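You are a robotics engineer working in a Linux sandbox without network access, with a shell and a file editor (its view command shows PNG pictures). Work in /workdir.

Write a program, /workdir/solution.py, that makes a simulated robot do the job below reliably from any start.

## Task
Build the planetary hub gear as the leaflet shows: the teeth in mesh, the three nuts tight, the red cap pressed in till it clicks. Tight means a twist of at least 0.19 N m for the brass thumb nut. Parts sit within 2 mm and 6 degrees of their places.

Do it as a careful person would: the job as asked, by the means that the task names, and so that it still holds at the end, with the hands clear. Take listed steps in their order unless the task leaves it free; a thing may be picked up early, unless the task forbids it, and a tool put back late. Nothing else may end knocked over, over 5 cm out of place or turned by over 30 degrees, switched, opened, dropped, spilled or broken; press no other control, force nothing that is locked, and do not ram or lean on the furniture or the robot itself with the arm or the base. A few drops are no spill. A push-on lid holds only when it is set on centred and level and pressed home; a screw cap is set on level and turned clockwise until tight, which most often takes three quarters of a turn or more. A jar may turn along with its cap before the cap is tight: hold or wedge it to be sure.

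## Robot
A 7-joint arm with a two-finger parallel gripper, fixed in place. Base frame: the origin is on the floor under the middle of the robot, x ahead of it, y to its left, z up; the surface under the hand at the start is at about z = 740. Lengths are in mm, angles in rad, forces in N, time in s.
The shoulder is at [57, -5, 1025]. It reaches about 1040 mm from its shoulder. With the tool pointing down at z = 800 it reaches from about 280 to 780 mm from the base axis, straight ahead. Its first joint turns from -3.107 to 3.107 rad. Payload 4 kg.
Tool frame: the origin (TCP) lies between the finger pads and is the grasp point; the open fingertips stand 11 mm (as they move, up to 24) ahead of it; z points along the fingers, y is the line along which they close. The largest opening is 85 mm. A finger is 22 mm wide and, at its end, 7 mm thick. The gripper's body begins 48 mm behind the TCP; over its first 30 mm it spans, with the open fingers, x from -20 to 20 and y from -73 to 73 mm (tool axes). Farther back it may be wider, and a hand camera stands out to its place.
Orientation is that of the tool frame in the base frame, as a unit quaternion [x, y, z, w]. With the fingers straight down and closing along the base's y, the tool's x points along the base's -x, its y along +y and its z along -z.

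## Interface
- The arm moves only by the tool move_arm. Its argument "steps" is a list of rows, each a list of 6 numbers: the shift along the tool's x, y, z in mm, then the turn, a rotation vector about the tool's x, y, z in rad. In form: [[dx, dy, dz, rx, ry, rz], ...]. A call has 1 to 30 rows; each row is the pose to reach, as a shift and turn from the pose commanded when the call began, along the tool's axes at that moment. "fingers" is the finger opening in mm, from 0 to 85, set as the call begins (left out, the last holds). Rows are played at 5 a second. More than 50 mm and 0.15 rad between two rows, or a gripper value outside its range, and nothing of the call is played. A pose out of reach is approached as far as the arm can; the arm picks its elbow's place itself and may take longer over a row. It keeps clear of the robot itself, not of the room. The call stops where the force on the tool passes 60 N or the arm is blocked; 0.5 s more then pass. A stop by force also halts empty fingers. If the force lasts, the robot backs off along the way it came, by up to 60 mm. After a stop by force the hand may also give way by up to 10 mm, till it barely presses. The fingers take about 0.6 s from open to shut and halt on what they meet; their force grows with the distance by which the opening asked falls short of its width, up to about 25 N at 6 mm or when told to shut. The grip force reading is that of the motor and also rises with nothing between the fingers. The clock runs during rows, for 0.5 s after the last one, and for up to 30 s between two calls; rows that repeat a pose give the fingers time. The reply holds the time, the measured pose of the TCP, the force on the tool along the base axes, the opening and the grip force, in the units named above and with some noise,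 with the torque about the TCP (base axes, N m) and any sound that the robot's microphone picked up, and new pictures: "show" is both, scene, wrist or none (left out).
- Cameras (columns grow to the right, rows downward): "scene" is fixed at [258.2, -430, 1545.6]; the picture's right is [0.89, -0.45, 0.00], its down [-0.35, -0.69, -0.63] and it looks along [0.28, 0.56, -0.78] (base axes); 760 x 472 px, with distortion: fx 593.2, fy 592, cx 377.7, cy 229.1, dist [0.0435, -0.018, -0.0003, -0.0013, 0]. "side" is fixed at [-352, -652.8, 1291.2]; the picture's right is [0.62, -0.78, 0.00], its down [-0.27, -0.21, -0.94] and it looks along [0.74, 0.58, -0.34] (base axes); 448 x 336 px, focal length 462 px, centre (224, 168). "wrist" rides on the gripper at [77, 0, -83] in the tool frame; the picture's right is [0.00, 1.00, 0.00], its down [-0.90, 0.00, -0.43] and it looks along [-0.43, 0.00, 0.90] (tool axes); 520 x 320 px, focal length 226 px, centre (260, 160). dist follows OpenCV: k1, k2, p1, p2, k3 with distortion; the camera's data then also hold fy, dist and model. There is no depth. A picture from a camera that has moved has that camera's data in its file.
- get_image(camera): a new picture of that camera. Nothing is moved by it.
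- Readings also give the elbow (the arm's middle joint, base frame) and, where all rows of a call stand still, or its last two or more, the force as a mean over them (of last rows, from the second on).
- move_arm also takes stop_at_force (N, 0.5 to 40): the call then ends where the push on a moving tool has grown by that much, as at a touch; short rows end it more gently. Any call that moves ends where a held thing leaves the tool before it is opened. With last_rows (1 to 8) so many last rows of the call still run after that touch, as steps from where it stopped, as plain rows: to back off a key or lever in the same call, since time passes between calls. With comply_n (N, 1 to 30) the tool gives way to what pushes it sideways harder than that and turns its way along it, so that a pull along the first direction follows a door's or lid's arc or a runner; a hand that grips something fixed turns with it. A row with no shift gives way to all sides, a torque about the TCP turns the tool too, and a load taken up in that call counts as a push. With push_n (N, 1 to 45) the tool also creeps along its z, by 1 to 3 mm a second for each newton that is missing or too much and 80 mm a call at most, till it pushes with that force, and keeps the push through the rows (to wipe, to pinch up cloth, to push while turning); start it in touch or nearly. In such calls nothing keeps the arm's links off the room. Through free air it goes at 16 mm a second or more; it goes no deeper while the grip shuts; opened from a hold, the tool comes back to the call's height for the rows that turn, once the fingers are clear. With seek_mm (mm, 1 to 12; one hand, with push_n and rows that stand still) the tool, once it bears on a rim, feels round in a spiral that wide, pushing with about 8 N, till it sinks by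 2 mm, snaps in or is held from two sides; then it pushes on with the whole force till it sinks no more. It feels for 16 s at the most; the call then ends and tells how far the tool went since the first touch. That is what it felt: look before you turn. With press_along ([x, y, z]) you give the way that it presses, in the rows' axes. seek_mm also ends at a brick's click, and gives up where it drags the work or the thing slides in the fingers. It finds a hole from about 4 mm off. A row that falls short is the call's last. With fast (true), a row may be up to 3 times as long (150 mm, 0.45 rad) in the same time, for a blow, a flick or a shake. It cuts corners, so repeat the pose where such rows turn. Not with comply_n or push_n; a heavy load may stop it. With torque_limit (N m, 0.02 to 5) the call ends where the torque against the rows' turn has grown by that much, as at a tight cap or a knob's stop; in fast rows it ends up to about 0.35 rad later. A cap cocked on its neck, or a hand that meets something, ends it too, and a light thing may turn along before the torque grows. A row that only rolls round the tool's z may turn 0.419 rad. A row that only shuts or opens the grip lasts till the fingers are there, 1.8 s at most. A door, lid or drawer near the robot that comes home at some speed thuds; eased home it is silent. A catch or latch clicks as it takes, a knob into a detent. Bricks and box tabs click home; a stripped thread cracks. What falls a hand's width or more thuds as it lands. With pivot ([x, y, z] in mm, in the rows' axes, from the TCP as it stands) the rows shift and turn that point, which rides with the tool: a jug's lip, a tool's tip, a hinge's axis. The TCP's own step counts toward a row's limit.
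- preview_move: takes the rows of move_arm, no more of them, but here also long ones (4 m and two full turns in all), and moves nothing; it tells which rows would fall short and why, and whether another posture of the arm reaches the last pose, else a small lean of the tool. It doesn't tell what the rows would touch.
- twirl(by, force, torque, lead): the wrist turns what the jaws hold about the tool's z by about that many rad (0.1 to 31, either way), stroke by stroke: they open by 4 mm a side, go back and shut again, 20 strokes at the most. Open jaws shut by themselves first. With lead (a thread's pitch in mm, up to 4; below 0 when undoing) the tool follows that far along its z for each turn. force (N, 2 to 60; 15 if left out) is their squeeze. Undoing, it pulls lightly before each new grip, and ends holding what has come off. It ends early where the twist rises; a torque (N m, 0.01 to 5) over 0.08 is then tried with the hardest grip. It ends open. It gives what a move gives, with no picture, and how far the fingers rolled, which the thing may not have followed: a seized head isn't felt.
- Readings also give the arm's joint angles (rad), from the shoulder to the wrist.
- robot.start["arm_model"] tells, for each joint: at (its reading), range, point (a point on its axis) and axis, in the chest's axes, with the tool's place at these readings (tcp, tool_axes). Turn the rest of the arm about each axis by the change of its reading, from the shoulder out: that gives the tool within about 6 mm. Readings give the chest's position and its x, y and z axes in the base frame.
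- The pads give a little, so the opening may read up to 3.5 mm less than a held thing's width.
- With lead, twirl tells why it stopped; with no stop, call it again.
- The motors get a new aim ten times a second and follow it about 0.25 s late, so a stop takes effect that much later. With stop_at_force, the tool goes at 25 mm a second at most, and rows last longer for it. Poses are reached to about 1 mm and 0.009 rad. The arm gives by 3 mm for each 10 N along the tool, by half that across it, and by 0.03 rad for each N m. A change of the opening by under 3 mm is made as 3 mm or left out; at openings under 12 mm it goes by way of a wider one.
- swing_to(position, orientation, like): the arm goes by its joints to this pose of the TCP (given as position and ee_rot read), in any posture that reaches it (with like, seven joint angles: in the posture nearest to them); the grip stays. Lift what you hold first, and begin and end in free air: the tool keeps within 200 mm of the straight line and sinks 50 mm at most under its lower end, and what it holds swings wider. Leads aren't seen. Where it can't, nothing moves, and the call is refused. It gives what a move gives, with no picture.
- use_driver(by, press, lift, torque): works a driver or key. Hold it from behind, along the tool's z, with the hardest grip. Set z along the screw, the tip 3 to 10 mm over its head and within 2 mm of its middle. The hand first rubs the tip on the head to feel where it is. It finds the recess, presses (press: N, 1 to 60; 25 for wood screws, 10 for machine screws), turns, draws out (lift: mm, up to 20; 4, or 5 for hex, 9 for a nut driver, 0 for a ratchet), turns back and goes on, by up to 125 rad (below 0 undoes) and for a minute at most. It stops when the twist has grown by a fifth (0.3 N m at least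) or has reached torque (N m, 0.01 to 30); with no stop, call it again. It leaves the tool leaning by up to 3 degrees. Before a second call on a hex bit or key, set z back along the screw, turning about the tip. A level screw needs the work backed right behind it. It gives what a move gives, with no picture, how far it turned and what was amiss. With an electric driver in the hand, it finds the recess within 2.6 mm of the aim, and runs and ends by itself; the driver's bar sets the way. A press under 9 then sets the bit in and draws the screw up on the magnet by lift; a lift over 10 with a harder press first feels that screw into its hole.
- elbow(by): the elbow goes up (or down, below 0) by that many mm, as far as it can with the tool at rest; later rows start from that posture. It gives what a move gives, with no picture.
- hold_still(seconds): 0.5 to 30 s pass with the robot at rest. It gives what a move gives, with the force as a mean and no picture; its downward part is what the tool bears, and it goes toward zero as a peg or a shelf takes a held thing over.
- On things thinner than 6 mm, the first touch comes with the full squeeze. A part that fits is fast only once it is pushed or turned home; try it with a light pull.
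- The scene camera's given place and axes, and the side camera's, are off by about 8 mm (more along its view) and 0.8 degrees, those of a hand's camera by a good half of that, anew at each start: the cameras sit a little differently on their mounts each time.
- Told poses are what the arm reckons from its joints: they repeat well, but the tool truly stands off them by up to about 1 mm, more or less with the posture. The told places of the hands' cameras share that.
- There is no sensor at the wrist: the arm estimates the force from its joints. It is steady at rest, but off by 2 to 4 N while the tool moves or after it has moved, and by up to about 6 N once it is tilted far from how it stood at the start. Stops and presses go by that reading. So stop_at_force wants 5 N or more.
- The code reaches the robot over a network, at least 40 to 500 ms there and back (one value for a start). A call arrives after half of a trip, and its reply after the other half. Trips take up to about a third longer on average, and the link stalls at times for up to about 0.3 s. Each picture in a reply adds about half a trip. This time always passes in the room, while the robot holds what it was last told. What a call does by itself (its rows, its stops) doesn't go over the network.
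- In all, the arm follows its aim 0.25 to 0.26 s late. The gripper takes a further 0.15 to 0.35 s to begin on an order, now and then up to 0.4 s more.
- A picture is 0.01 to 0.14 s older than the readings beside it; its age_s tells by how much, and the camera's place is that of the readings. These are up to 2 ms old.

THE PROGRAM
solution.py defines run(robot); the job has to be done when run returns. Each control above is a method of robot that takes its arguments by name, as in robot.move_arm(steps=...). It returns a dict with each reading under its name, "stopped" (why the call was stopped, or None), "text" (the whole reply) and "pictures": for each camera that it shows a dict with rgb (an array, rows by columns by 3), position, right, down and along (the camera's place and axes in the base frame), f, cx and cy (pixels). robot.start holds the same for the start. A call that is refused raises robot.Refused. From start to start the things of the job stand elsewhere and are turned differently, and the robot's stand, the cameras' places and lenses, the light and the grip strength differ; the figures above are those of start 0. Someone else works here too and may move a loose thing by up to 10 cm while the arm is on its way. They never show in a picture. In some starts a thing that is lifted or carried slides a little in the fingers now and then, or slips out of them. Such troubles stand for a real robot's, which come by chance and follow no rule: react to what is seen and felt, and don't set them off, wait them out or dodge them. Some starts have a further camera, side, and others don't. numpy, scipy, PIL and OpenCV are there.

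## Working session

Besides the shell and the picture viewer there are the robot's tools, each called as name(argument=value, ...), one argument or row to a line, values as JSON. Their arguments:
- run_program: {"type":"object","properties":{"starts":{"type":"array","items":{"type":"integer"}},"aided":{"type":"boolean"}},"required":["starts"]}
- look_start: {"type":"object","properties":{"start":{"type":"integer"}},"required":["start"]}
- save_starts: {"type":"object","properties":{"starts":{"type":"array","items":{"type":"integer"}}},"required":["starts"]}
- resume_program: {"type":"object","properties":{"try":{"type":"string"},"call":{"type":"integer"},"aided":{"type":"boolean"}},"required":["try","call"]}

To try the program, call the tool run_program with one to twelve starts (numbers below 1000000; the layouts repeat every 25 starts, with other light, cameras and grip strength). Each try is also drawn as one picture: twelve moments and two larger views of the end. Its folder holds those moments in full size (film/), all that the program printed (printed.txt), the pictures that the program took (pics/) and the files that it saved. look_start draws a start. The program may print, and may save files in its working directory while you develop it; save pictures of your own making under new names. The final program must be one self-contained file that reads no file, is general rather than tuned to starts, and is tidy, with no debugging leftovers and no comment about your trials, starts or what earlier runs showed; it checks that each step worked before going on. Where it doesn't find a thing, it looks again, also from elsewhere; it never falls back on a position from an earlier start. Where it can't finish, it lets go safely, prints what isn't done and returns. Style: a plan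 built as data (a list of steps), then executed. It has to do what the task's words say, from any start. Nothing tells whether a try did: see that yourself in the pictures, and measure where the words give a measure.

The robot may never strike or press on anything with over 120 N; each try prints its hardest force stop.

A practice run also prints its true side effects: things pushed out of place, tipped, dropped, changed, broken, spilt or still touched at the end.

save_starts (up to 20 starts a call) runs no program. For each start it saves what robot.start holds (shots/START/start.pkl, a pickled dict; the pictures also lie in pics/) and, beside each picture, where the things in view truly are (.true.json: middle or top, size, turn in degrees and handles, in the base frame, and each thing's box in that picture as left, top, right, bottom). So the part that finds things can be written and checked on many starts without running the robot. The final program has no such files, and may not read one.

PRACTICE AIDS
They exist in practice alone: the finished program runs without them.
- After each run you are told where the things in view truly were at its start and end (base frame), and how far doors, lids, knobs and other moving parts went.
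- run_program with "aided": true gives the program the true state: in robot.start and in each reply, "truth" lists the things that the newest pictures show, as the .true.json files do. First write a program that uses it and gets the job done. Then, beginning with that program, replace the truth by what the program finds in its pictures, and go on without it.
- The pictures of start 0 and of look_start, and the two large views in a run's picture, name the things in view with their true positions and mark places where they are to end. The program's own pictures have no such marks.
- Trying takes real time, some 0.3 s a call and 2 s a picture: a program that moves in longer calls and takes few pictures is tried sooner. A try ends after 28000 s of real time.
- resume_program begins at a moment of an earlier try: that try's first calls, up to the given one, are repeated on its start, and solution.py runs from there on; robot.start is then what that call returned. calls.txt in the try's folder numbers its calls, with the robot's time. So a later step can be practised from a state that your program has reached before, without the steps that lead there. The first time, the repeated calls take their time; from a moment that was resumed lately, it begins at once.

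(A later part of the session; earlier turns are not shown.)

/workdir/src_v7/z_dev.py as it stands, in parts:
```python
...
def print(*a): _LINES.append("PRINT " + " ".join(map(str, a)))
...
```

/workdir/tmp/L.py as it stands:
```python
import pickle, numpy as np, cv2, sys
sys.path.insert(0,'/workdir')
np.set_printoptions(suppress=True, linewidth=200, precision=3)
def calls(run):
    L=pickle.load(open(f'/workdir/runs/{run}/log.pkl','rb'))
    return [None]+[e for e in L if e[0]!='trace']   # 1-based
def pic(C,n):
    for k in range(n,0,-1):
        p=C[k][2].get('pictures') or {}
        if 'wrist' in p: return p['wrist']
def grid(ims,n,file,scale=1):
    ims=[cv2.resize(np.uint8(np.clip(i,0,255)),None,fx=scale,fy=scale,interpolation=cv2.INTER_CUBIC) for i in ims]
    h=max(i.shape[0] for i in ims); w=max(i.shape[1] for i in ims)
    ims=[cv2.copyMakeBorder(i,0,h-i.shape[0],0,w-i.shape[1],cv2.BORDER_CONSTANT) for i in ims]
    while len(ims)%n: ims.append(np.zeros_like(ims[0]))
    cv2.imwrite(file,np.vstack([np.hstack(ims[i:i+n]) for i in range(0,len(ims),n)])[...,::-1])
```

run_program(
  starts=[137,138,139,140,141,142,143,144,150,151,152,153],
  aided=true,
)

```text
start 137: the program ran to its end; ended at 1600 s after 717 calls; force stops 0; side effects: none; picture: runs/028_start137/film.png
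truly, at the start (base frame, mm): planet carrier middle [465.0, 318.0, 768.0], turned 21.0 degrees; black ring gear middle [721.0, 413.0, 749.0], turned -5.0 degrees; planet pin middle [564.0, 545.0, 766.0], turned -78.0 degrees; planet gear middle [656.0, 27.0, 752.0], turned -91.0 degrees; planet pin middle [573.0, 502.0, 766.0], turned -78.0 degrees; planet gear middle [691.0, -35.0, 752.0], turned -19.0 degrees; planet pin middle [582.0, 459.0, 766.0], turned -78.0 degrees; planet gear middle [627.0, 134.0, 752.0], turned 31.0 degrees; bronze thrust washer middle [507.0, 169.0, 756.0], turned -91.0 degrees; bronze thrust washer middle [506.0, 123.0, 756.0], turned -91.0 degrees; bronze thrust washer middle [506.0, 77.0, 756.0], turned -91.0 degrees; bronze thrust washer middle [505.0, 31.0, 756.0], turned -91.0 degrees; sun gear middle [711.0, 170.0, 752.0], turned -133.0 degrees; blue carrier cover middle [544.0, 709.0, 749.0], turned 49.0 degrees; brass thumb nut middle [835.0, 10.0, 751.0], turned 118.0 degrees; brass thumb nut middle [672.0, 252.0, 751.0], turned 107.0 degrees
truly, at the end (base frame, mm): planet carrier middle [450.0, 321.0, 768.0], turned 23.0 degrees; black ring gear middle [450.0, 321.0, 761.0], turned 43.0 degrees; planet pin middle [483.0, 316.0, 765.0], turned -87.0 degrees; planet gear middle [430.0, 293.0, 769.0], turned -47.0 degrees; planet pin middle [437.0, 352.0, 765.0], turned -75.0 degrees; planet gear middle [437.0, 351.0, 769.0], turned 25.0 degrees; planet pin middle [430.0, 294.0, 765.0], turned -82.0 degrees; planet gear middle [484.0, 316.0, 769.0], turned 49.0 degrees; bronze thrust washer middle [450.0, 321.0, 756.0], turned -66.0 degrees; bronze thrust washer middle [437.0, 351.0, 756.0], turned -43.0 degrees; bronze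 thrust washer middle [430.0, 294.0, 756.0], turned -65.0 degrees; bronze thrust washer middle [484.0, 316.0, 756.0], turned -32.0 degrees; sun gear middle [450.0, 320.0, 769.0], turned -107.0 degrees; blue carrier cover middle [450.0, 321.0, 791.0], turned 23.0 degrees; brass thumb nut middle [472.0, 350.0, 799.0], turned 132.0 degrees; brass thumb nut middle [413.0, 325.0, 799.0], turned 97.0 degrees
['[695] STEP press the cap in t 1563.2 cpu 25.6'] 5 troubles PRINT The hub gear is built.

start 138: the program ran to its end; ended at 1249 s after 540 calls; force stops 0; side effects: none; picture: runs/028_start138/film.png
truly, at the start (base frame, mm): planet carrier middle [730.0, 192.0, 768.0], turned -10.0 degrees; black ring gear middle [793.0, 444.0, 749.0], turned 161.0 degrees; planet pin middle [437.0, 284.0, 766.0], turned -68.0 degrees; planet gear middle [520.0, 91.0, 752.0], turned -148.0 degrees; planet pin middle [454.0, 243.0, 766.0], turned -68.0 degrees; planet gear middle [547.0, -288.0, 752.0], turned 103.0 degrees; planet pin middle [470.0, 203.0, 766.0], turned -68.0 degrees; planet gear middle [687.0, -187.0, 752.0], turned 38.0 degrees; bronze thrust washer middle [725.0, 44.0, 756.0], turned -116.0 degrees; bronze thrust washer middle [705.0, 3.0, 756.0], turned -116.0 degrees; bronze thrust washer middle [685.0, -38.0, 756.0], turned -116.0 degrees; bronze thrust washer middle [665.0, -80.0, 756.0], turned -116.0 degrees; sun gear middle [728.0, -273.0, 752.0], turned -11.0 degrees; blue carrier cover middle [421.0, 452.0, 749.0], turned 76.0 degrees; brass thumb nut middle [446.0, 23.0, 751.0], turned -76.0 degrees; brass thumb nut middle [582.0, 139.0, 751.0], turned -144.0 degrees
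truly, at the end (base frame, mm): planet carrier middle [698.0, 184.0, 768.0], turned -12.0 degrees; black ring gear middle [698.0, 184.0, 761.0], turned 174.0 degrees; planet pin middle [705.0, 217.0, 765.0], turned -82.0 degrees; planet gear middle [705.0, 217.0, 769.0], turned -146.0 degrees; planet pin middle [666.0, 173.0, 765.0], turned -87.0 degrees; planet gear middle [724.0, 161.0, 769.0], turned 144.0 degrees; planet pin middle [724.0, 161.0, 765.0], turned -83.0 degrees; planet gear middle [667.0, 174.0, 769.0], turned 71.0 degrees; bronze thrust washer middle [723.0, 161.0, 756.0], turned -59.0 degrees; bronze thrust washer middle [666.0, 174.0, 756.0], turned -94.0 degrees; bronze thrust washer middle [698.0, 184.0, 756.0], turned -47.0 degrees; bronze thrust washer middle [705.0, 217.0, 756.0], turned -82.0 degrees; sun gear middle [698.0, 184.0, 769.0], turned 27.0 degrees; blue carrier cover middle [698.0, 184.0, 791.0], turned -12.0 degrees; brass thumb nut middle [691.0, 148.0, 799.0], turned -94.0 degrees; brass thumb nut middle [671.0, 208.0, 799.0], turned -169.0 degrees
['[507] STEP press the cap in t 1191.5 cpu 10.5'] 0 troubles PRINT The hub gear is built.

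start 139: the program ran to its end; ended at 1134 s after 521 calls; force stops 0; side effects: none; picture: runs/028_start139/film.png
truly, at the start (base frame, mm): planet carrier middle [474.0, 315.0, 768.0], turned -77.0 degrees; black ring gear middle [698.0, 385.0, 749.0], turned 110.0 degrees; planet pin middle [464.0, 565.0, 766.0], turned -66.0 degrees; planet gear middle [453.0, 159.0, 752.0], turned -28.0 degrees; planet pin middle [482.0, 524.0, 766.0], turned -66.0 degrees; planet gear middle [670.0, 117.0, 752.0], turned 139.0 degrees; planet pin middle [499.0, 484.0, 766.0], turned -66.0 degrees; planet gear middle [599.0, 108.0, 752.0], turned -107.0 degrees; bronze thrust washer middle [525.0, 186.0, 756.0], turned -90.0 degrees; bronze thrust washer middle [525.0, 140.0, 756.0], turned -90.0 degrees; bronze thrust washer middle [525.0, 94.0, 756.0], turned -90.0 degrees; bronze thrust washer middle [525.0, 48.0, 756.0], turned -90.0 degrees; sun gear middle [788.0, -64.0, 752.0], turned -13.0 degrees; blue carrier cover middle [652.0, 575.0, 749.0], turned 153.0 degrees; brass thumb nut middle [713.0, -18.0, 751.0], turned -24.0 degrees; brass thumb nut middle [558.0, -43.0, 751.0], turned 146.0 degrees
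truly, at the end (base frame, mm): planet carrier middle [474.0, 315.0, 768.0], turned -77.0 degrees; black ring gear middle [474.0, 315.0, 761.0], turned 140.0 degrees; planet pin middle [506.0, 322.0, 765.0], turned -109.0 degrees; planet gear middle [464.0, 283.0, 769.0], turned -25.0 degrees; planet pin middle [451.0, 340.0, 765.0], turned -72.0 degrees; planet gear middle [506.0, 322.0, 769.0], turned 167.0 degrees; planet pin middle [463.0, 282.0, 765.0], turned -81.0 degrees; planet gear middle [451.0, 340.0, 769.0], turned -74.0 degrees; bronze thrust washer middle [451.0, 340.0, 756.0], turned -44.0 degrees; bronze thrust washer middle [506.0, 322.0, 756.0], turned -55.0 degrees; bronze thrust washer middle [463.0, 282.0, 756.0], turned -89.0 degrees; bronze thrust washer middle [474.0, 315.0, 756.0], turned -45.0 degrees; sun gear middle [474.0, 315.0, 769.0], turned 28.0 degrees; blue carrier cover middle [474.0, 314.0, 791.0], turned 162.0 degrees; brass thumb nut middle [485.0, 350.0, 799.0], turned -9.0 degrees; brass thumb nut middle [499.0, 287.0, 799.0], turned 154.0 degrees
['[494] STEP press the cap in t 1078.1 cpu 11.3'] 0 troubles PRINT The hub gear is built.

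start 140: the program ran to its end; ended at 1213 s after 521 calls; force stops 0; side effects: none; picture: runs/028_start140/film.png
truly, at the start (base frame, mm): planet carrier middle [470.0, 220.0, 768.0], turned 170.0 degrees; black ring gear middle [688.0, 441.0, 749.0], turned 79.0 degrees; planet pin middle [540.0, 441.0, 766.0], turned -106.0 degrees; planet gear middle [612.0, 272.0, 752.0], turned -167.0 degrees; planet pin middle [528.0, 398.0, 766.0], turned -106.0 degrees; planet gear middle [612.0, -166.0, 752.0], turned 141.0 degrees; planet pin middle [516.0, 356.0, 766.0], turned -106.0 degrees; planet gear middle [334.0, -10.0, 752.0], turned -73.0 degrees; bronze thrust washer middle [551.0, 99.0, 756.0], turned -87.0 degrees; bronze thrust washer middle [554.0, 53.0, 756.0], turned -87.0 degrees; bronze thrust washer middle [556.0, 7.0, 756.0], turned -87.0 degrees; bronze thrust washer middle [558.0, -39.0, 756.0], turned -87.0 degrees; sun gear middle [699.0, 66.0, 752.0], turned 105.0 degrees; blue carrier cover middle [417.0, 500.0, 749.0], turned -76.0 degrees; brass thumb nut middle [774.0, 218.0, 751.0], turned 160.0 degrees; brass thumb nut middle [705.0, 175.0, 751.0], turned 136.0 degrees
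truly, at the end (base frame, mm): planet carrier middle [467.0, 222.0, 768.0], turned 168.0 degrees; black ring gear middle [467.0, 223.0, 761.0], turned 71.0 degrees; planet pin middle [460.0, 189.0, 765.0], turned -129.0 degrees; planet gear middle [460.0, 189.0, 769.0], turned 176.0 degrees; planet pin middle [442.0, 245.0, 765.0], turned -113.0 degrees; planet gear middle [499.0, 233.0, 769.0], turned 178.0 degrees; planet pin middle [499.0, 233.0, 765.0], turned -72.0 degrees; planet gear middle [442.0, 245.0, 769.0], turned 81.0 degrees; sun gear middle [467.0, 222.0, 769.0], turned 150.0 degrees; blue carrier cover middle [467.0, 222.0, 791.0], turned -72.0 degrees; brass thumb nut middle [432.0, 211.0, 799.0], turned 127.0 degrees; brass thumb nut middle [475.0, 258.0, 799.0], turned 122.0 degrees; brass thumb nut middle [495.0, 197.0, 799.0], turned -37.0 degrees; red hub cap middle [467.0, 222.0, 803.0], turned -26.0 degrees; washer board middle [555.0, 30.0, 747.0], turned -87.0 degrees; pin block middle [528.0, 399.0, 749.0], turned -106.0 degrees
['[497] STEP press the cap in t 1172.2 cpu 10.8'] 0 troubles PRINT The hub gear is built.

start 141: the program ran to its end; ended at 1287 s after 588 calls; force stops 0; side effects: none; picture: runs/028_start141/film.png
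truly, at the start (base frame, mm): planet carrier middle [543.0, 114.0, 768.0], turned -162.0 degrees; black ring gear middle [444.0, 450.0, 749.0], turned 9.0 degrees; planet pin middle [628.0, 370.0, 766.0], turned -106.0 degrees; planet gear middle [720.0, 37.0, 752.0], turned -16.0 degrees; planet pin middle [616.0, 327.0, 766.0], turned -106.0 degrees; planet gear middle [489.0, -154.0, 752.0], turned 65.0 degrees; planet pin middle [604.0, 285.0, 766.0], turned -106.0 degrees; planet gear middle [642.0, -190.0, 752.0], turned -2.0 degrees; bronze thrust washer middle [575.0, -14.0, 756.0], turned -90.0 degrees; bronze thrust washer middle [575.0, -60.0, 756.0], turned -90.0 degrees; bronze thrust washer middle [575.0, -106.0, 756.0], turned -90.0 degrees; bronze thrust washer middle [575.0, -152.0, 756.0], turned -90.0 degrees; sun gear middle [875.0, -200.0, 752.0], turned -97.0 degrees; blue carrier cover middle [774.0, 433.0, 749.0], turned -15.0 degrees; brass thumb nut middle [790.0, 18.0, 751.0], turned -104.0 degrees; brass thumb nut middle [780.0, -233.0, 751.0], turned -22.0 degrees
truly, at the end (base frame, mm): planet carrier middle [543.0, 113.0, 768.0], turned -162.0 degrees; black ring gear middle [543.0, 113.0, 761.0], turned -28.0 degrees; planet pin middle [553.0, 81.0, 765.0], turned 118.0 degrees; planet gear middle [554.0, 81.0, 769.0], turned -7.0 degrees; planet pin middle [510.0, 120.0, 765.0], turned -125.0 degrees; planet gear middle [566.0, 138.0, 769.0], turned 88.0 degrees; planet pin middle [566.0, 138.0, 765.0], turned -122.0 degrees; planet gear middle [510.0, 120.0, 769.0], turned 17.0 degrees; bronze thrust washer middle [510.0, 121.0, 756.0], turned -34.0 degrees; bronze thrust washer middle [566.0, 139.0, 756.0], turned -113.0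 degrees; bronze thrust washer middle [543.0, 113.0, 756.0], turned -79.0 degrees; bronze thrust washer middle [553.0, 81.0, 756.0], turned -80.0 degrees; sun gear middle [543.0, 114.0, 769.0], turned -63.0 degrees; blue carrier cover middle [544.0, 113.0, 791.0], turned -42.0 degrees; brass thumb nut middle [532.0, 148.0, 799.0], turned -114.0 degrees; brass thumb nut middle [579.0, 106.0, 799.0], turned -18.0 degrees
['[566] STEP press the cap in t 1248.0 cpu 13.5'] 1 troubles PRINT The hub gear is built.

start 142: the program ran to its end; ended at 1238 s after 574 calls; force stops 0; side effects: none; picture: runs/028_start142/film.png
truly, at the start (base frame, mm): planet carrier middle [605.0, 170.0, 768.0], turned -84.0 degrees; black ring gear middle [718.0, 380.0, 749.0], turned -95.0 degrees; planet pin middle [578.0, 386.0, 766.0], turned -115.0 degrees; planet gear middle [725.0, 269.0, 752.0], turned -90.0 degrees; planet pin middle [559.0, 346.0, 766.0], turned -115.0 degrees; planet gear middle [428.0, 132.0, 752.0], turned -85.0 degrees; planet pin middle [541.0, 306.0, 766.0], turned -115.0 degrees; planet gear middle [604.0, -151.0, 752.0], turned 169.0 degrees; bronze thrust washer middle [480.0, -11.0, 756.0], turned -71.0 degrees; bronze thrust washer middle [495.0, -54.0, 756.0], turned -71.0 degrees; bronze thrust washer middle [510.0, -98.0, 756.0], turned -71.0 degrees; bronze thrust washer middle [524.0, -141.0, 756.0], turned -71.0 degrees; sun gear middle [736.0, 96.0, 752.0], turned -145.0 degrees; blue carrier cover middle [661.0, 550.0, 749.0], turned 16.0 degrees; brass thumb nut middle [699.0, -53.0, 751.0], turned 49.0 degrees; brass thumb nut middle [746.0, -198.0, 751.0], turned -171.0 degrees
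truly, at the end (base frame, mm): planet carrier middle [605.0, 171.0, 768.0], turned -84.0 degrees; black ring gear middle [605.0, 171.0, 761.0], turned -121.0 degrees; planet pin middle [592.0, 140.0, 765.0], turned -138.0 degrees; planet gear middle [585.0, 198.0, 769.0], turned -96.0 degrees; planet pin middle [586.0, 198.0, 765.0], turned -127.0 degrees; planet gear middle [591.0, 140.0, 769.0], turned -97.0 degrees; planet pin middle [639.0, 174.0, 765.0], turned -135.0 degrees; planet gear middle [639.0, 174.0, 769.0], turned -167.0 degrees; bronze thrust washer middle [586.0, 198.0, 756.0], turned -71.0 degrees; bronze thrust washer middle [639.0, 174.0, 756.0], turned -60.0 degrees; bronze thrust washer middle [592.0, 140.0, 756.0], turned -95.0 degrees; bronze thrust washer middle [605.0, 171.0, 756.0], turned -60.0 degrees; sun gear middle [605.0, 171.0, 769.0], turned -167.0 degrees; blue carrier cover middle [606.0, 171.0, 791.0], turned 36.0 degrees; brass thumb nut middle [621.0, 204.0, 799.0], turned 45.0 degrees; brass thumb nut middle [568.0, 167.0, 799.0], turned -166.0 degrees
['[552] STEP press the cap in t 1203.3 cpu 17.1'] 2 troubles PRINT The hub gear is built.

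start 143: the program ran to its end; ended at 1176 s after 506 calls; force stops 0; side effects: none; picture: runs/028_start143/film.png
truly, at the start (base frame, mm): planet carrier middle [690.0, 292.0, 768.0], turned 98.0 degrees; black ring gear middle [657.0, 450.0, 749.0], turned -90.0 degrees; planet pin middle [484.0, 428.0, 766.0], turned -109.0 degrees; planet gear middle [535.0, -158.0, 752.0], turned 60.0 degrees; planet pin middle [469.0, 386.0, 766.0], turned -109.0 degrees; planet gear middle [605.0, 170.0, 752.0], turned 91.0 degrees; planet pin middle [455.0, 345.0, 766.0], turned -109.0 degrees; planet gear middle [727.0, -113.0, 752.0], turned -140.0 degrees; bronze thrust washer middle [525.0, 218.0, 756.0], turned -86.0 degrees; bronze thrust washer middle [528.0, 172.0, 756.0], turned -86.0 degrees; bronze thrust washer middle [531.0, 126.0, 756.0], turned -86.0 degrees; bronze thrust washer middle [534.0, 80.0, 756.0], turned -86.0 degrees; sun gear middle [382.0, 137.0, 752.0], turned 166.0 degrees; blue carrier cover middle [799.0, 584.0, 749.0], turned 98.0 degrees; brass thumb nut middle [457.0, -21.0, 751.0], turned -18.0 degrees; brass thumb nut middle [606.0, -20.0, 751.0], turned -175.0 degrees
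truly, at the end (base frame, mm): planet carrier middle [664.0, 280.0, 768.0], turned 102.0 degrees; black ring gear middle [664.0, 280.0, 761.0], turned -9.0 degrees; planet gear middle [631.0, 273.0, 769.0], turned 96.0 degrees; planet gear middle [687.0, 255.0, 769.0], turned 96.0 degrees; planet gear middle [674.0, 312.0, 769.0], turned -96.0 degrees; sun gear middle [664.0, 280.0, 769.0], turned -168.0 degrees; blue carrier cover middle [664.0, 280.0, 791.0], turned 102.0 degrees; brass thumb nut middle [700.0, 288.0, 799.0], turned -15.0 degrees; brass thumb nut middle [652.0, 245.0, 799.0], turned -174.0 degrees; brass thumb nut middle [639.0, 307.0, 799.0], turned -99.0 degrees; red hub cap middle [664.0, 280.0, 804.0], turned -97.0 degrees; washer board middle [530.0, 149.0, 747.0], turned -86.0 degrees; pin block middle [469.0, 386.0, 749.0], turned -109.0 degrees; hub gear leaflet middle [891.0, 271.0, 873.0], turned -88.0 degrees
['[483] STEP press the cap in t 1135.6 cpu 11.2'] 0 troubles PRINT The hub gear is built.

start 144: the program ran to its end; ended at 1279 s after 541 calls; force stops 0; side effects: none; picture: runs/028_start144/film.png
truly, at the start (base frame, mm): planet carrier middle [697.0, 155.0, 768.0], turned 77.0 degrees; black ring gear middle [715.0, 358.0, 749.0], turned -29.0 degrees; planet pin middle [550.0, 277.0, 766.0], turned -100.0 degrees; planet gear middle [431.0, -107.0, 752.0], turned 98.0 degrees; planet pin middle [542.0, 234.0, 766.0], turned -100.0 degrees; planet gear middle [534.0, 70.0, 752.0], turned 79.0 degrees; planet pin middle [535.0, 191.0, 766.0], turned -100.0 degrees; planet gear middle [409.0, 19.0, 752.0], turned -126.0 degrees; bronze thrust washer middle [507.0, -47.0, 756.0], turned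 -88.0 degrees; bronze thrust washer middle [508.0, -93.0, 756.0], turned -88.0 degrees; bronze thrust washer middle [509.0, -139.0, 756.0], turned -88.0 degrees; bronze thrust washer middle [511.0, -185.0, 756.0], turned -88.0 degrees; sun gear middle [681.0, 30.0, 752.0], turned 179.0 degrees; blue carrier cover middle [523.0, 440.0, 749.0], turned 173.0 degrees; brass thumb nut middle [763.0, -234.0, 751.0], turned -90.0 degrees; brass thumb nut middle [590.0, -154.0, 751.0], turned -137.0 degrees
truly, at the end (base frame, mm): planet carrier middle [697.0, 154.0, 768.0], turned 77.0 degrees; black ring gear middle [697.0, 154.0, 761.0], turned 30.0 degrees; planet pin middle [707.0, 121.0, 765.0], turned -118.0 degrees; planet gear middle [664.0, 162.0, 769.0], turned 132.0 degrees; planet gear middle [721.0, 178.0, 769.0], turned 85.0 degrees; planet pin middle [720.0, 178.0, 765.0], turned -110.0 degrees; planet gear middle [706.0, 121.0, 769.0], turned -108.0 degrees; bronze thrust washer middle [664.0, 161.0, 756.0], turned -31.0 degrees; bronze thrust washer middle [721.0, 178.0, 756.0], turned -95.0 degrees; bronze thrust washer middle [707.0, 121.0, 756.0], turned -78.0 degrees; bronze thrust washer middle [697.0, 154.0, 756.0], turned -78.0 degrees; sun gear middle [697.0, 154.0, 769.0], turned 178.0 degrees; blue carrier cover middle [697.0, 154.0, 791.0], turned -163.0 degrees; brass thumb nut middle [733.0, 145.0, 799.0], turned -87.0 degrees; brass thumb nut middle [672.0, 127.0, 799.0], turned -135.0 degrees; brass thumb nut middle [687.0, 189.0, 799.0], turned -78.0 degrees
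['[507] STEP press the cap in t 1218.2 cpu 11.5'] 2 troubles PRINT The hub gear is built.

start 150: the program ran to its end; ended at 1119 s after 506 calls; force stops 0; side effects: none; picture: runs/028_start150/film.png
truly, at the start (base frame, mm): planet carrier middle [511.0, 132.0, 768.0], turned -166.0 degrees; black ring gear middle [698.0, 247.0, 749.0], turned 121.0 degrees; planet pin middle [528.0, 346.0, 766.0], turned -94.0 degrees; planet gear middle [641.0, -91.0, 752.0], turned 18.0 degrees; planet pin middle [526.0, 302.0, 766.0], turned -94.0 degrees; planet gear middle [396.0, -101.0, 752.0], turned 76.0 degrees; planet pin middle [523.0, 258.0, 766.0], turned -94.0 degrees; planet gear middle [749.0, 80.0, 752.0], turned -56.0 degrees; bronze thrust washer middle [552.0, -5.0, 756.0], turned -97.0 degrees; bronze thrust washer middle [547.0, -50.0, 756.0], turned -97.0 degrees; bronze thrust washer middle [541.0, -96.0, 756.0], turned -97.0 degrees; bronze thrust washer middle [535.0, -142.0, 756.0], turned -97.0 degrees; sun gear middle [460.0, -47.0, 752.0], turned -65.0 degrees; blue carrier cover middle [537.0, 534.0, 749.0], turned 93.0 degrees; brass thumb nut middle [366.0, 42.0, 751.0], turned -156.0 degrees; brass thumb nut middle [612.0, -243.0, 751.0], turned -176.0 degrees
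truly, at the end (base frame, mm): planet carrier middle [510.0, 132.0, 768.0], turned -166.0 degrees; black ring gear middle [510.0, 132.0, 761.0], turned 110.0 degrees; planet pin middle [518.0, 100.0, 765.0], turned -119.0 degrees; planet gear middle [535.0, 156.0, 769.0], turned 48.0 degrees; planet pin middle [478.0, 142.0, 765.0], turned -104.0 degrees; planet gear middle [478.0, 142.0, 769.0], turned 122.0 degrees; planet pin middle [535.0, 156.0, 765.0], turned -101.0 degrees; planet gear middle [518.0, 99.0, 769.0], turned 169.0 degrees; bronze thrust washer middle [478.0, 142.0, 756.0], turned -40.0 degrees; bronze thrust washer middle [535.0, 156.0, 756.0], turned -75.0 degrees; bronze thrust washer middle [510.0, 132.0, 756.0], turned -76.0 degrees; bronze thrust washer middle [519.0, 100.0, 756.0], turned -62.0 degrees; sun gear middle [510.0, 133.0, 769.0], turned -53.0 degrees; blue carrier cover middle [510.0, 132.0, 791.0], turned 73.0 degrees; brass thumb nut middle [483.0, 107.0, 799.0], turned 179.0 degrees; brass thumb nut middle [546.0, 122.0, 799.0], turned -168.0 degrees
['[483] STEP press the cap in t 1079.8 cpu 10.0'] 0 troubles PRINT The hub gear is built.

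start 151: the program ran to its end; ended at 1255 s after 500 calls; force stops 0; side effects: none; picture: runs/028_start151/film.png
truly, at the start (base frame, mm): planet carrier middle [658.0, 232.0, 768.0], turned 34.0 degrees; black ring gear middle [721.0, 420.0, 749.0], turned -90.0 degrees; planet pin middle [545.0, 467.0, 766.0], turned -75.0 degrees; planet gear middle [656.0, -33.0, 752.0], turned 15.0 degrees; planet pin middle [556.0, 425.0, 766.0], turned -75.0 degrees; planet gear middle [592.0, 45.0, 752.0], turned -96.0 degrees; planet pin middle [567.0, 382.0, 766.0], turned -75.0 degrees; planet gear middle [758.0, -23.0, 752.0], turned 170.0 degrees; bronze thrust washer middle [525.0, 86.0, 756.0], turned -90.0 degrees; bronze thrust washer middle [525.0, 40.0, 756.0], turned -90.0 degrees; bronze thrust washer middle [525.0, -6.0, 756.0], turned -90.0 degrees; bronze thrust washer middle [525.0, -52.0, 756.0], turned -90.0 degrees; sun gear middle [688.0, 58.0, 752.0], turned 153.0 degrees; blue carrier cover middle [544.0, 623.0, 749.0], turned -58.0 degrees; brass thumb nut middle [488.0, 218.0, 751.0], turned 48.0 degrees; brass thumb nut middle [421.0, 136.0, 751.0], turned -109.0 degrees
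truly, at the end (base frame, mm): planet carrier middle [658.0, 232.0, 768.0], turned 34.0 degrees; black ring gear middle [658.0, 232.0, 761.0], turned -147.0 degrees; planet pin middle [692.0, 234.0, 765.0], turned -97.0 degrees; planet gear middle [639.0, 260.0, 769.0], turned 49.0 degrees; planet pin middle [639.0, 260.0, 765.0], turned -94.0 degrees; planet gear middle [644.0, 201.0, 769.0], turned -72.0 degrees; planet pin middle [644.0, 202.0, 765.0], turned -90.0 degrees; planet gear middle [692.0, 234.0, 769.0], turned -167.0 degrees; bronze thrust washer middle [658.0, 232.0, 756.0], turned -55.0 degrees; bronze thrust washer middle [692.0, 234.0, 756.0], turned -69.0 degrees; bronze thrust washer middle [643.0, 201.0, 756.0], turned -91.0 degrees; bronze thrust washer middle [639.0, 260.0, 756.0], turned -67.0 degrees; sun gear middle [658.0, 232.0, 769.0], turned 158.0 degrees; blue carrier cover middle [659.0, 232.0, 791.0], turned -86.0 degrees; brass thumb nut middle [675.0, 265.0, 799.0], turned 19.0 degrees; brass thumb nut middle [621.0, 230.0, 799.0], turned -133.0 degrees
['[478] STEP press the cap in t 1211.6 cpu 11.0'] 0 troubles PRINT The hub gear is built.

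start 152: the program ran to its end; ended at 1135 s after 515 calls; force stops 0; side effects: none; picture: runs/028_start152/film.png
truly, at the start (base frame, mm): planet carrier middle [454.0, 164.0, 768.0], turned 16.0 degrees; black ring gear middle [740.0, 343.0, 749.0], turned 128.0 degrees; planet pin middle [556.0, 394.0, 766.0], turned -119.0 degrees; planet gear middle [761.0, -44.0, 752.0], turned -129.0 degrees; planet pin middle [534.0, 356.0, 766.0], turned -119.0 degrees; planet gear middle [646.0, 78.0, 752.0], turned -174.0 degrees; planet pin middle [513.0, 317.0, 766.0], turned -119.0 degrees; planet gear middle [678.0, -159.0, 752.0], turned -177.0 degrees; bronze thrust washer middle [609.0, 9.0, 756.0], turned -100.0 degrees; bronze thrust washer middle [601.0, -36.0, 756.0], turned -100.0 degrees; bronze thrust washer middle [592.0, -81.0, 756.0], turned -100.0 degrees; bronze thrust washer middle [584.0, -127.0, 756.0], turned -100.0 degrees; sun gear middle [723.0, 159.0, 752.0], turned -146.0 degrees; blue carrier cover middle [693.0, 540.0, 749.0], turned 86.0 degrees; brass thumb nut middle [521.0, -76.0, 751.0], turned 81.0 degrees; brass thumb nut middle [514.0, -139.0, 751.0], turned -96.0 degrees
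truly, at the end (base frame, mm): planet carrier middle [452.0, 165.0, 768.0], turned 15.0 degrees; black ring gear middle [452.0, 166.0, 761.0], turned 89.0 degrees; planet pin middle [485.0, 156.0, 765.0], turned -134.0 degrees; planet gear middle [444.0, 198.0, 769.0], turned -97.0 degrees; planet pin middle [428.0, 141.0, 765.0], turned -109.0 degrees; planet gear middle [485.0, 156.0, 769.0], turned -167.0 degrees; planet pin middle [444.0, 198.0, 765.0], turned -133.0 degrees; planet gear middle [428.0, 142.0, 769.0], turned -144.0 degrees; bronze thrust washer middle [429.0, 141.0, 756.0], turned -114.0 degrees; bronze thrust washer middle [444.0, 198.0, 756.0], turned -66.0 degrees; bronze thrust washer middle [485.0, 157.0, 756.0], turned -32.0 degrees; bronze thrust washer middle [452.0, 165.0, 756.0], turned -77.0 degrees; sun gear middle [452.0, 165.0, 769.0], turned -125.0 degrees; blue carrier cover middle [453.0, 165.0, 791.0], turned 14.0 degrees; brass thumb nut middle [417.0, 175.0, 799.0], turned 85.0 degrees; brass thumb nut middle [462.0, 129.0, 799.0], turned -89.0 degrees
['[483] STEP press the cap in t 1076.2 cpu 10.4'] 0 troubles PRINT The hub gear is built.

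start 153: the program ran to its end; ended at 1269 s after 509 calls; force stops 0; side effects: none; picture: runs/028_start153/film.png
truly, at the start (base frame, mm): planet carrier middle [663.0, 237.0, 768.0], turned 99.0 degrees; black ring gear middle [654.0, 412.0, 749.0], turned -78.0 degrees; planet pin middle [487.0, 359.0, 766.0], turned -76.0 degrees; planet gear middle [774.0, 81.0, 752.0], turned -102.0 degrees; planet pin middle [498.0, 316.0, 766.0], turned -76.0 degrees; planet gear middle [681.0, 68.0, 752.0], turned -48.0 degrees; planet pin middle [509.0, 273.0, 766.0], turned -76.0 degrees; planet gear middle [705.0, -201.0, 752.0], turned -101.0 degrees; bronze thrust washer middle [492.0, 120.0, 756.0], turned -100.0 degrees; bronze thrust washer middle [485.0, 75.0, 756.0], turned -100.0 degrees; bronze thrust washer middle [477.0, 30.0, 756.0], turned -100.0 degrees; bronze thrust washer middle [470.0, -16.0, 756.0], turned -100.0 degrees; sun gear middle [687.0, -112.0, 752.0], turned 1.0 degrees; blue carrier cover middle [459.0, 621.0, 749.0], turned -132.0 degrees; brass thumb nut middle [635.0, -20.0, 751.0], turned 128.0 degrees; brass thumb nut middle [501.0, 209.0, 751.0], turned -125.0 degrees
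truly, at the end (base frame, mm): planet carrier middle [662.0, 236.0, 768.0], turned 98.0 degrees; black ring gear middle [663.0, 236.0, 761.0], turned -47.0 degrees; planet pin middle [675.0, 268.0, 765.0], turned -93.0 degrees; planet gear middle [675.0, 267.0, 769.0], turned -75.0 degrees; planet pin middle [629.0, 231.0, 765.0], turned -100.0 degrees; planet gear middle [630.0, 231.0, 769.0], turned -27.0 degrees; planet pin middle [684.0, 210.0, 765.0], turned -78.0 degrees; planet gear middle [684.0, 209.0, 769.0], turned -51.0 degrees; bronze thrust washer middle [675.0, 268.0, 756.0], turned -89.0 degrees; bronze thrust washer middle [629.0, 231.0, 756.0], turned -17.0 degrees; bronze thrust washer middle [684.0, 210.0, 756.0], turned -65.0 degrees; bronze thrust washer middle [663.0, 236.0, 756.0], turned -66.0 degrees; sun gear middle [663.0, 236.0, 769.0], turned 38.0 degrees; blue carrier cover middle [663.0, 236.0, 791.0], turned -142.0 degrees; brass thumb nut middle [640.0, 265.0, 799.0], turned 125.0 degrees; brass thumb nut middle [649.0, 202.0, 799.0], turned -162.0 degrees
['[487] STEP press the cap in t 1227.3 cpu 11.2'] 0 troubles PRINT The hub gear is built.
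```

```bash
cd /workdir; for s in 137 141 142 144; do echo == $s; grep -n "TROUBLE\|SOUND" runs/028_start$s/trace.txt | cut -c1-130; done; grep -n "on_wood" src/f_hand.py | head -2
```

```text
== 137
25:[85] TROUBLE a move ended early (stopped in row 1: the held thing left the tool; the commanded pose is now the measured one)
152:[421] TROUBLE the cover does not go home
159:[435] TROUBLE a move ended early (stopped in row 9: the held thing left the tool; the commanded pose is now the measured one)
177:[471] TROUBLE the cover does not go home
185:[487] TROUBLE the carrier is not where it was
283:[711] SOUND snap
== 141
40:[122] TROUBLE a move ended early (stopped in row 8: the held thing left the tool; the commanded pose is now the measured one)
224:[581] SOUND snap
== 142
171:[430] TROUBLE a move ended early (stopped in row 9: the held thing left the tool; the commanded pose is now the measured one)
179:[465] TROUBLE the fingers missed the nut
218:[568] SOUND snap
== 144
11:[47] TROUBLE a move ended early (stopped in row 6: the held thing left the tool; the commanded pose is now the measured one)
210:[505] TROUBLE a move ended early (stopped in row 7: the held thing left the tool; the commanded pose is now the measured one)
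218:[530] SOUND snap
212:            on_wood = any(norm(fit[1][:2] - stand[:2]) < stand[2] + kind.radius + 8 for stand in rack)
213:            return fit[0] - 0.5 * on_wood, *fit[1:]
```

```bash
cd /workdir && sed -n 134,200p runs/028_start137/trace.txt | grep -v PRINT | cut -c1-150; cat > tmp/c3.py <<'E'
from L import *
from scipy.spatial.transform import Rotation as R
run,a,b=sys.argv[1],int(sys.argv[2]),int(sys.argv[3]); name=sys.argv[4]
C=calls(run); last=None
for n in range(a,b+1):
    k,kw,rep=C[n]
    t=[x for x in rep.get('truth') or [] if x['name'].endswith(name)]
    if not (rep.get('pictures') or {}).get('wrist') or not t: continue
    t=t[0]; A=R.from_quat(rep['ee_rot']).as_matrix(); yaw=np.degrees(np.arctan2(A[0,1],-A[1,1]))
    print(n,'in tool',(A.T@(np.array(t['centre'])-rep['position'])).round(1),'tilt',t.get('tilt'),'yaw-tool',round((t['yaw']-yaw+180)%360-180,1),'gap',rep['finger_gap'])
E
PYTHONPATH=$PYTHONPATH:tmp python3 tmp/c3.py 028_start137 395 520 cover; PYTHONPATH=$PYTHONPATH:tmp python3 tmp/c3.py 027_start127 333 400 cover
```

```text
[384] seat sun 0 [ 0.19 -0.19] 0.92 0.68
[384] STEP put the cover on t 628.1 cpu 19.5
[386] measure cover [544.56 709.48   0.33] [-0.2  0.1] 0.93 1.0
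[389] grip cover [-6.82 -0.45 23.21] 35.5 22.0 [1.5, 3.3, -0.1] 0.0 0.6 0.6
[393] put down cover [430. 510.] -0.3 0.0 0.6 True
[400] measure cover [430.09 510.01   0.28] [0.1 0. ] 0.92 1.0
[403] grip cover [ 0.33 -0.25 21.3 ] 35.5 21.9 [-0.3, 4.1, 0.1] 0.0 0.0 0.0
[407] carrier [ 0.338 -0.108  0.003] 0.97
[409] lowered cover 13.73 [-0.19  0.52] [0.5, 1.2, -2.5]
[410] STOPPED stopped in row 1: it sank and bears again, or is held from two sides; the commanded pose is now the measured one [462.7, 316.4, 824.7]
[410] seek [462.7 316.4 824.7] [-0.8, 4.0, -3.4] , 1.0]] | stopped in row 1: it sank and bears again, or is held from two sides; the commanded pose is
[412] lowered cover 12.97 [-1.79 -2.48] [-1.0, 0.7, -1.7]
[413] seek [456.9 315.8 825. ] [-2.6, 1.6, 4.5] 
[415] lowered cover 12.2 [-7.49 -3.88] [-0.2, 0.6, -2.9]
[416] seek [450.3 316.  824.9] [-0.3, 1.6, 3.6] 
[418] lowered cover 12.0 [-13.89  -3.28] [1.1, 0.3, -2.1]
[419] seek [449.5 314.4 824.9] [-5.5, -4.3, 5.4] , 1.0]]
[421] lowered cover 12.15 [-15.49  -4.18] [0.4, -0.3, -3.0]
[421] TROUBLE the cover does not go home
[426] put down cover [310. 390.] -0.6 0.0 0.0 True
[428] STEP put the cover on t 759.0 cpu 20.2
[430] measure cover [309.75 389.88   0.22] [-0.2 -0.1] 0.93 1.0
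[433] grip cover [-0.4   0.06 21.  ] 34.8 21.5 [-0.4, 2.0, 0.9] 0.0 0.0 0.0
[435] STOPPED stopped in row 9: the held thing left the tool; the commanded pose is now the measured one [344.9, 293.7, 811.2]
[435] TROUBLE a move ended early (stopped in row 9: the held thing left the tool; the commanded pose is now the measured one)
[437] STEP put the cover on t 771.8 cpu 20.4
[443] LOCATE cover 1.83 [338. 312.] [312.1 308.   10. ] [0. 0. 1.] ([312.0, 308.0, 9.0], 0, 31.0)
[449] LOCATE cover 1.86 [312. 308.] [312.1 308.   10. ] [0. 0. 1.] ([312.0, 308.0, 9.0], 0, 31.0)
[451] measure cover [312.38 308.06   0.02] [0.2 0. ] 0.98 1.0
[454] grip cover [ 0.3   0.26 20.6 ] 35.2 21.4 [-0.6, 0.6, 0.1] 0.0 0.0 0.0
[457] carrier [ 1.765 -0.896  0.006] 0.33
[457] carrier [ 1.74  -0.867  0.006] 0.38
[459] lowered cover 13.57 [ 0.01 -0.18] [0.4, 1.7, -3.3]
[460] seek [468.4 316.6 825.1] [2.4, 2.9, 5.2] 
[462] lowered cover 13.05 [-0.09 -2.08] [1.8, 1.6, -2.9]
[463] seek [466.8 313.4 824.9] [2.0, 2.0, 4.5] 
[465] lowered cover 12.98 [-2.79 -3.98] [-1.3, 1.1, -1.1]
[466] seek [463.3 316.5 825.1] [-0.5, 3.8, 1.9] 
[468] lowered cover 12.95 [-2.99 -3.58] [0.2, 2.0, -3.9]
[469] seek [462.6 308.1 825. ] [1.0, -0.5, 3.0] 
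[471] lowered cover 13.06 [-6.19 -7.98] [-1.5, 2.6, -3.4]
[471] TROUBLE the cover does not go home
[476] put down cover [290. 310.] -0.5 0.0 0.0 True
[478] STEP put the cover on t 892.8 cpu 22.3
[480] measure cover [289.93 310.34   0.15] [-0.1  0.3] 0.97 1.0
[483] grip cover [ 0.3   0.18 21.2 ] 34.8 22.2 [0.4, 0.8, 0.2] 0.0 0.0 0.0
[487] carrier [ 0.566 -0.059 -0.011] 0.31
[487] carrier [ 5.518 -8.184 -0.009] 0.33
[487] TROUBLE the carrier is not where it was
[492] put down cover [290. 310.] -0.1 0.0 0.0 True
[499] refound [450.55 320.73   1.98] 0.82
[499] STEP put the cover on t 923.4 cpu 23.4
[501] measure cover [290.34 310.84   0.14] [0.3 0.8] 0.98 1.0
[504] grip cover [ 0.07  0.57 21.  ] 34.8 21.6 [-0.9, 1.3, -0.5] 0.0 0.0 0.0
[508] carrier [-0.322  0.154  0.   ] 0.96
[510] lowered cover -0.48 [0.23 0.26] [0.3, 2.4, -2.8]
[514] carrier [ 0.067 -0.192 -0.001] 0.97
[514] seat cover 0 [-0.18  0.48] 0.71 1.0
[514] STEP start nut 1 on its stud t 947.7 cpu 23.7
[516] measure nut [672.77 252.32   0.  ] [-0.4 -0.3] 1.0 1.0
[519] grip nut [ 0.12  0.07 26.5 ] 24.8 21.7 [0.2, 1.2, 0.6] 0.0 0.0 0.0
[523] carrier [ 0.138 -0.227 -0.001] 1.0
[525] lowered nut 0.79 [-0.4   0.02] [-0.5, -0.2, 4.1]
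400 in tool [40.5  1.1 82.4] tilt 0 yaw-tool -8.1 gap 45.2
407 in tool [ 0.2  0.3 21.2] tilt 0 yaw-tool -11.0 gap 35.2
430 in tool [39.8 -0.5 82.7] tilt 0 yaw-tool -15.2 gap 45.5
439 in tool [ 19.6  63.5 109.5] tilt 0 yaw-tool -17.4 gap 0.0
441 in tool [-10.2 -17.  109.8] tilt 0 yaw-tool -17.4 gap 0.0
443 in tool [ 19.6 -96.3 109.1] tilt 0 yaw-tool -17.4 gap 0.0
445 in tool [ 40.6  79.6 109.7] tilt 0 yaw-tool -19.4 gap 0.0
447 in tool [ 10.2  -0.7 109.6] tilt 0 yaw-tool -19.4 gap 0.0
449 in tool [ 39.6 -79.8 109.8] tilt 0 yaw-tool -19.4 gap 0.0
451 in tool [40.2  0.4 82.5] tilt 0 yaw-tool -19.8 gap 45.2
457 in tool [-0.4 -0.2 20.9] tilt 0 yaw-tool -18.9 gap 35.2
480 in tool [40.1 -0.  82.8] tilt 0 yaw-tool -14.6 gap 45.5
487 in tool [-0.2 -0.2 20.8] tilt 0 yaw-tool -14.4 gap 34.8
497 in tool [-188.4 -104.5  170.9] tilt 0 yaw-tool 0.0 gap 0.0
499 in tool [-108.1  -95.9  124.7] tilt 0 yaw-tool -0.1 gap 0.0
501 in tool [40.7 -0.6 83. ] tilt 0 yaw-tool -15.5 gap 44.8
508 in tool [-0.2 -0.4 20.7] tilt 0 yaw-tool -14.6 gap 34.8
514 in tool [24.9 -0.2 65.2] tilt 0 yaw-tool -15.2 gap 41.5
516 in tool [-125.4 -147.6   14.2] tilt 0 yaw-tool 0.7 gap 34.5
333 in tool [ 62.5 -86.7 109.2] tilt 0 yaw-tool 34.1 gap 0.0
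335 in tool [38.9 -0.2 82.8] tilt 0 yaw-tool 33.6 gap 44.8
342 in tool [-0.   0.2 22.1] tilt 0 yaw-tool 36.8 gap 35.5
367 in tool [39.9  0.1 82.6] tilt 0 yaw-tool 44.6 gap 45.4
374 in tool [ 0.1 -0.3 20.6] tilt 0 yaw-tool 45.4 gap 34.9
384 in tool [-114.9 -163.8  185.6] tilt 0 yaw-tool 69.5 gap 0.0
386 in tool [ -22.3 -162.8  125.2] tilt 0 yaw-tool 69.6 gap 0.0
388 in tool [40.5 -0.2 82.3] tilt 0 yaw-tool 45.2 gap 44.5
394 in tool [ 0.4  0.3 20.7] tilt 0 yaw-tool 44.5 gap 34.9
400 in tool [24.8 -0.3 64.4] tilt 0 yaw-tool 44.5 gap 41.6
```

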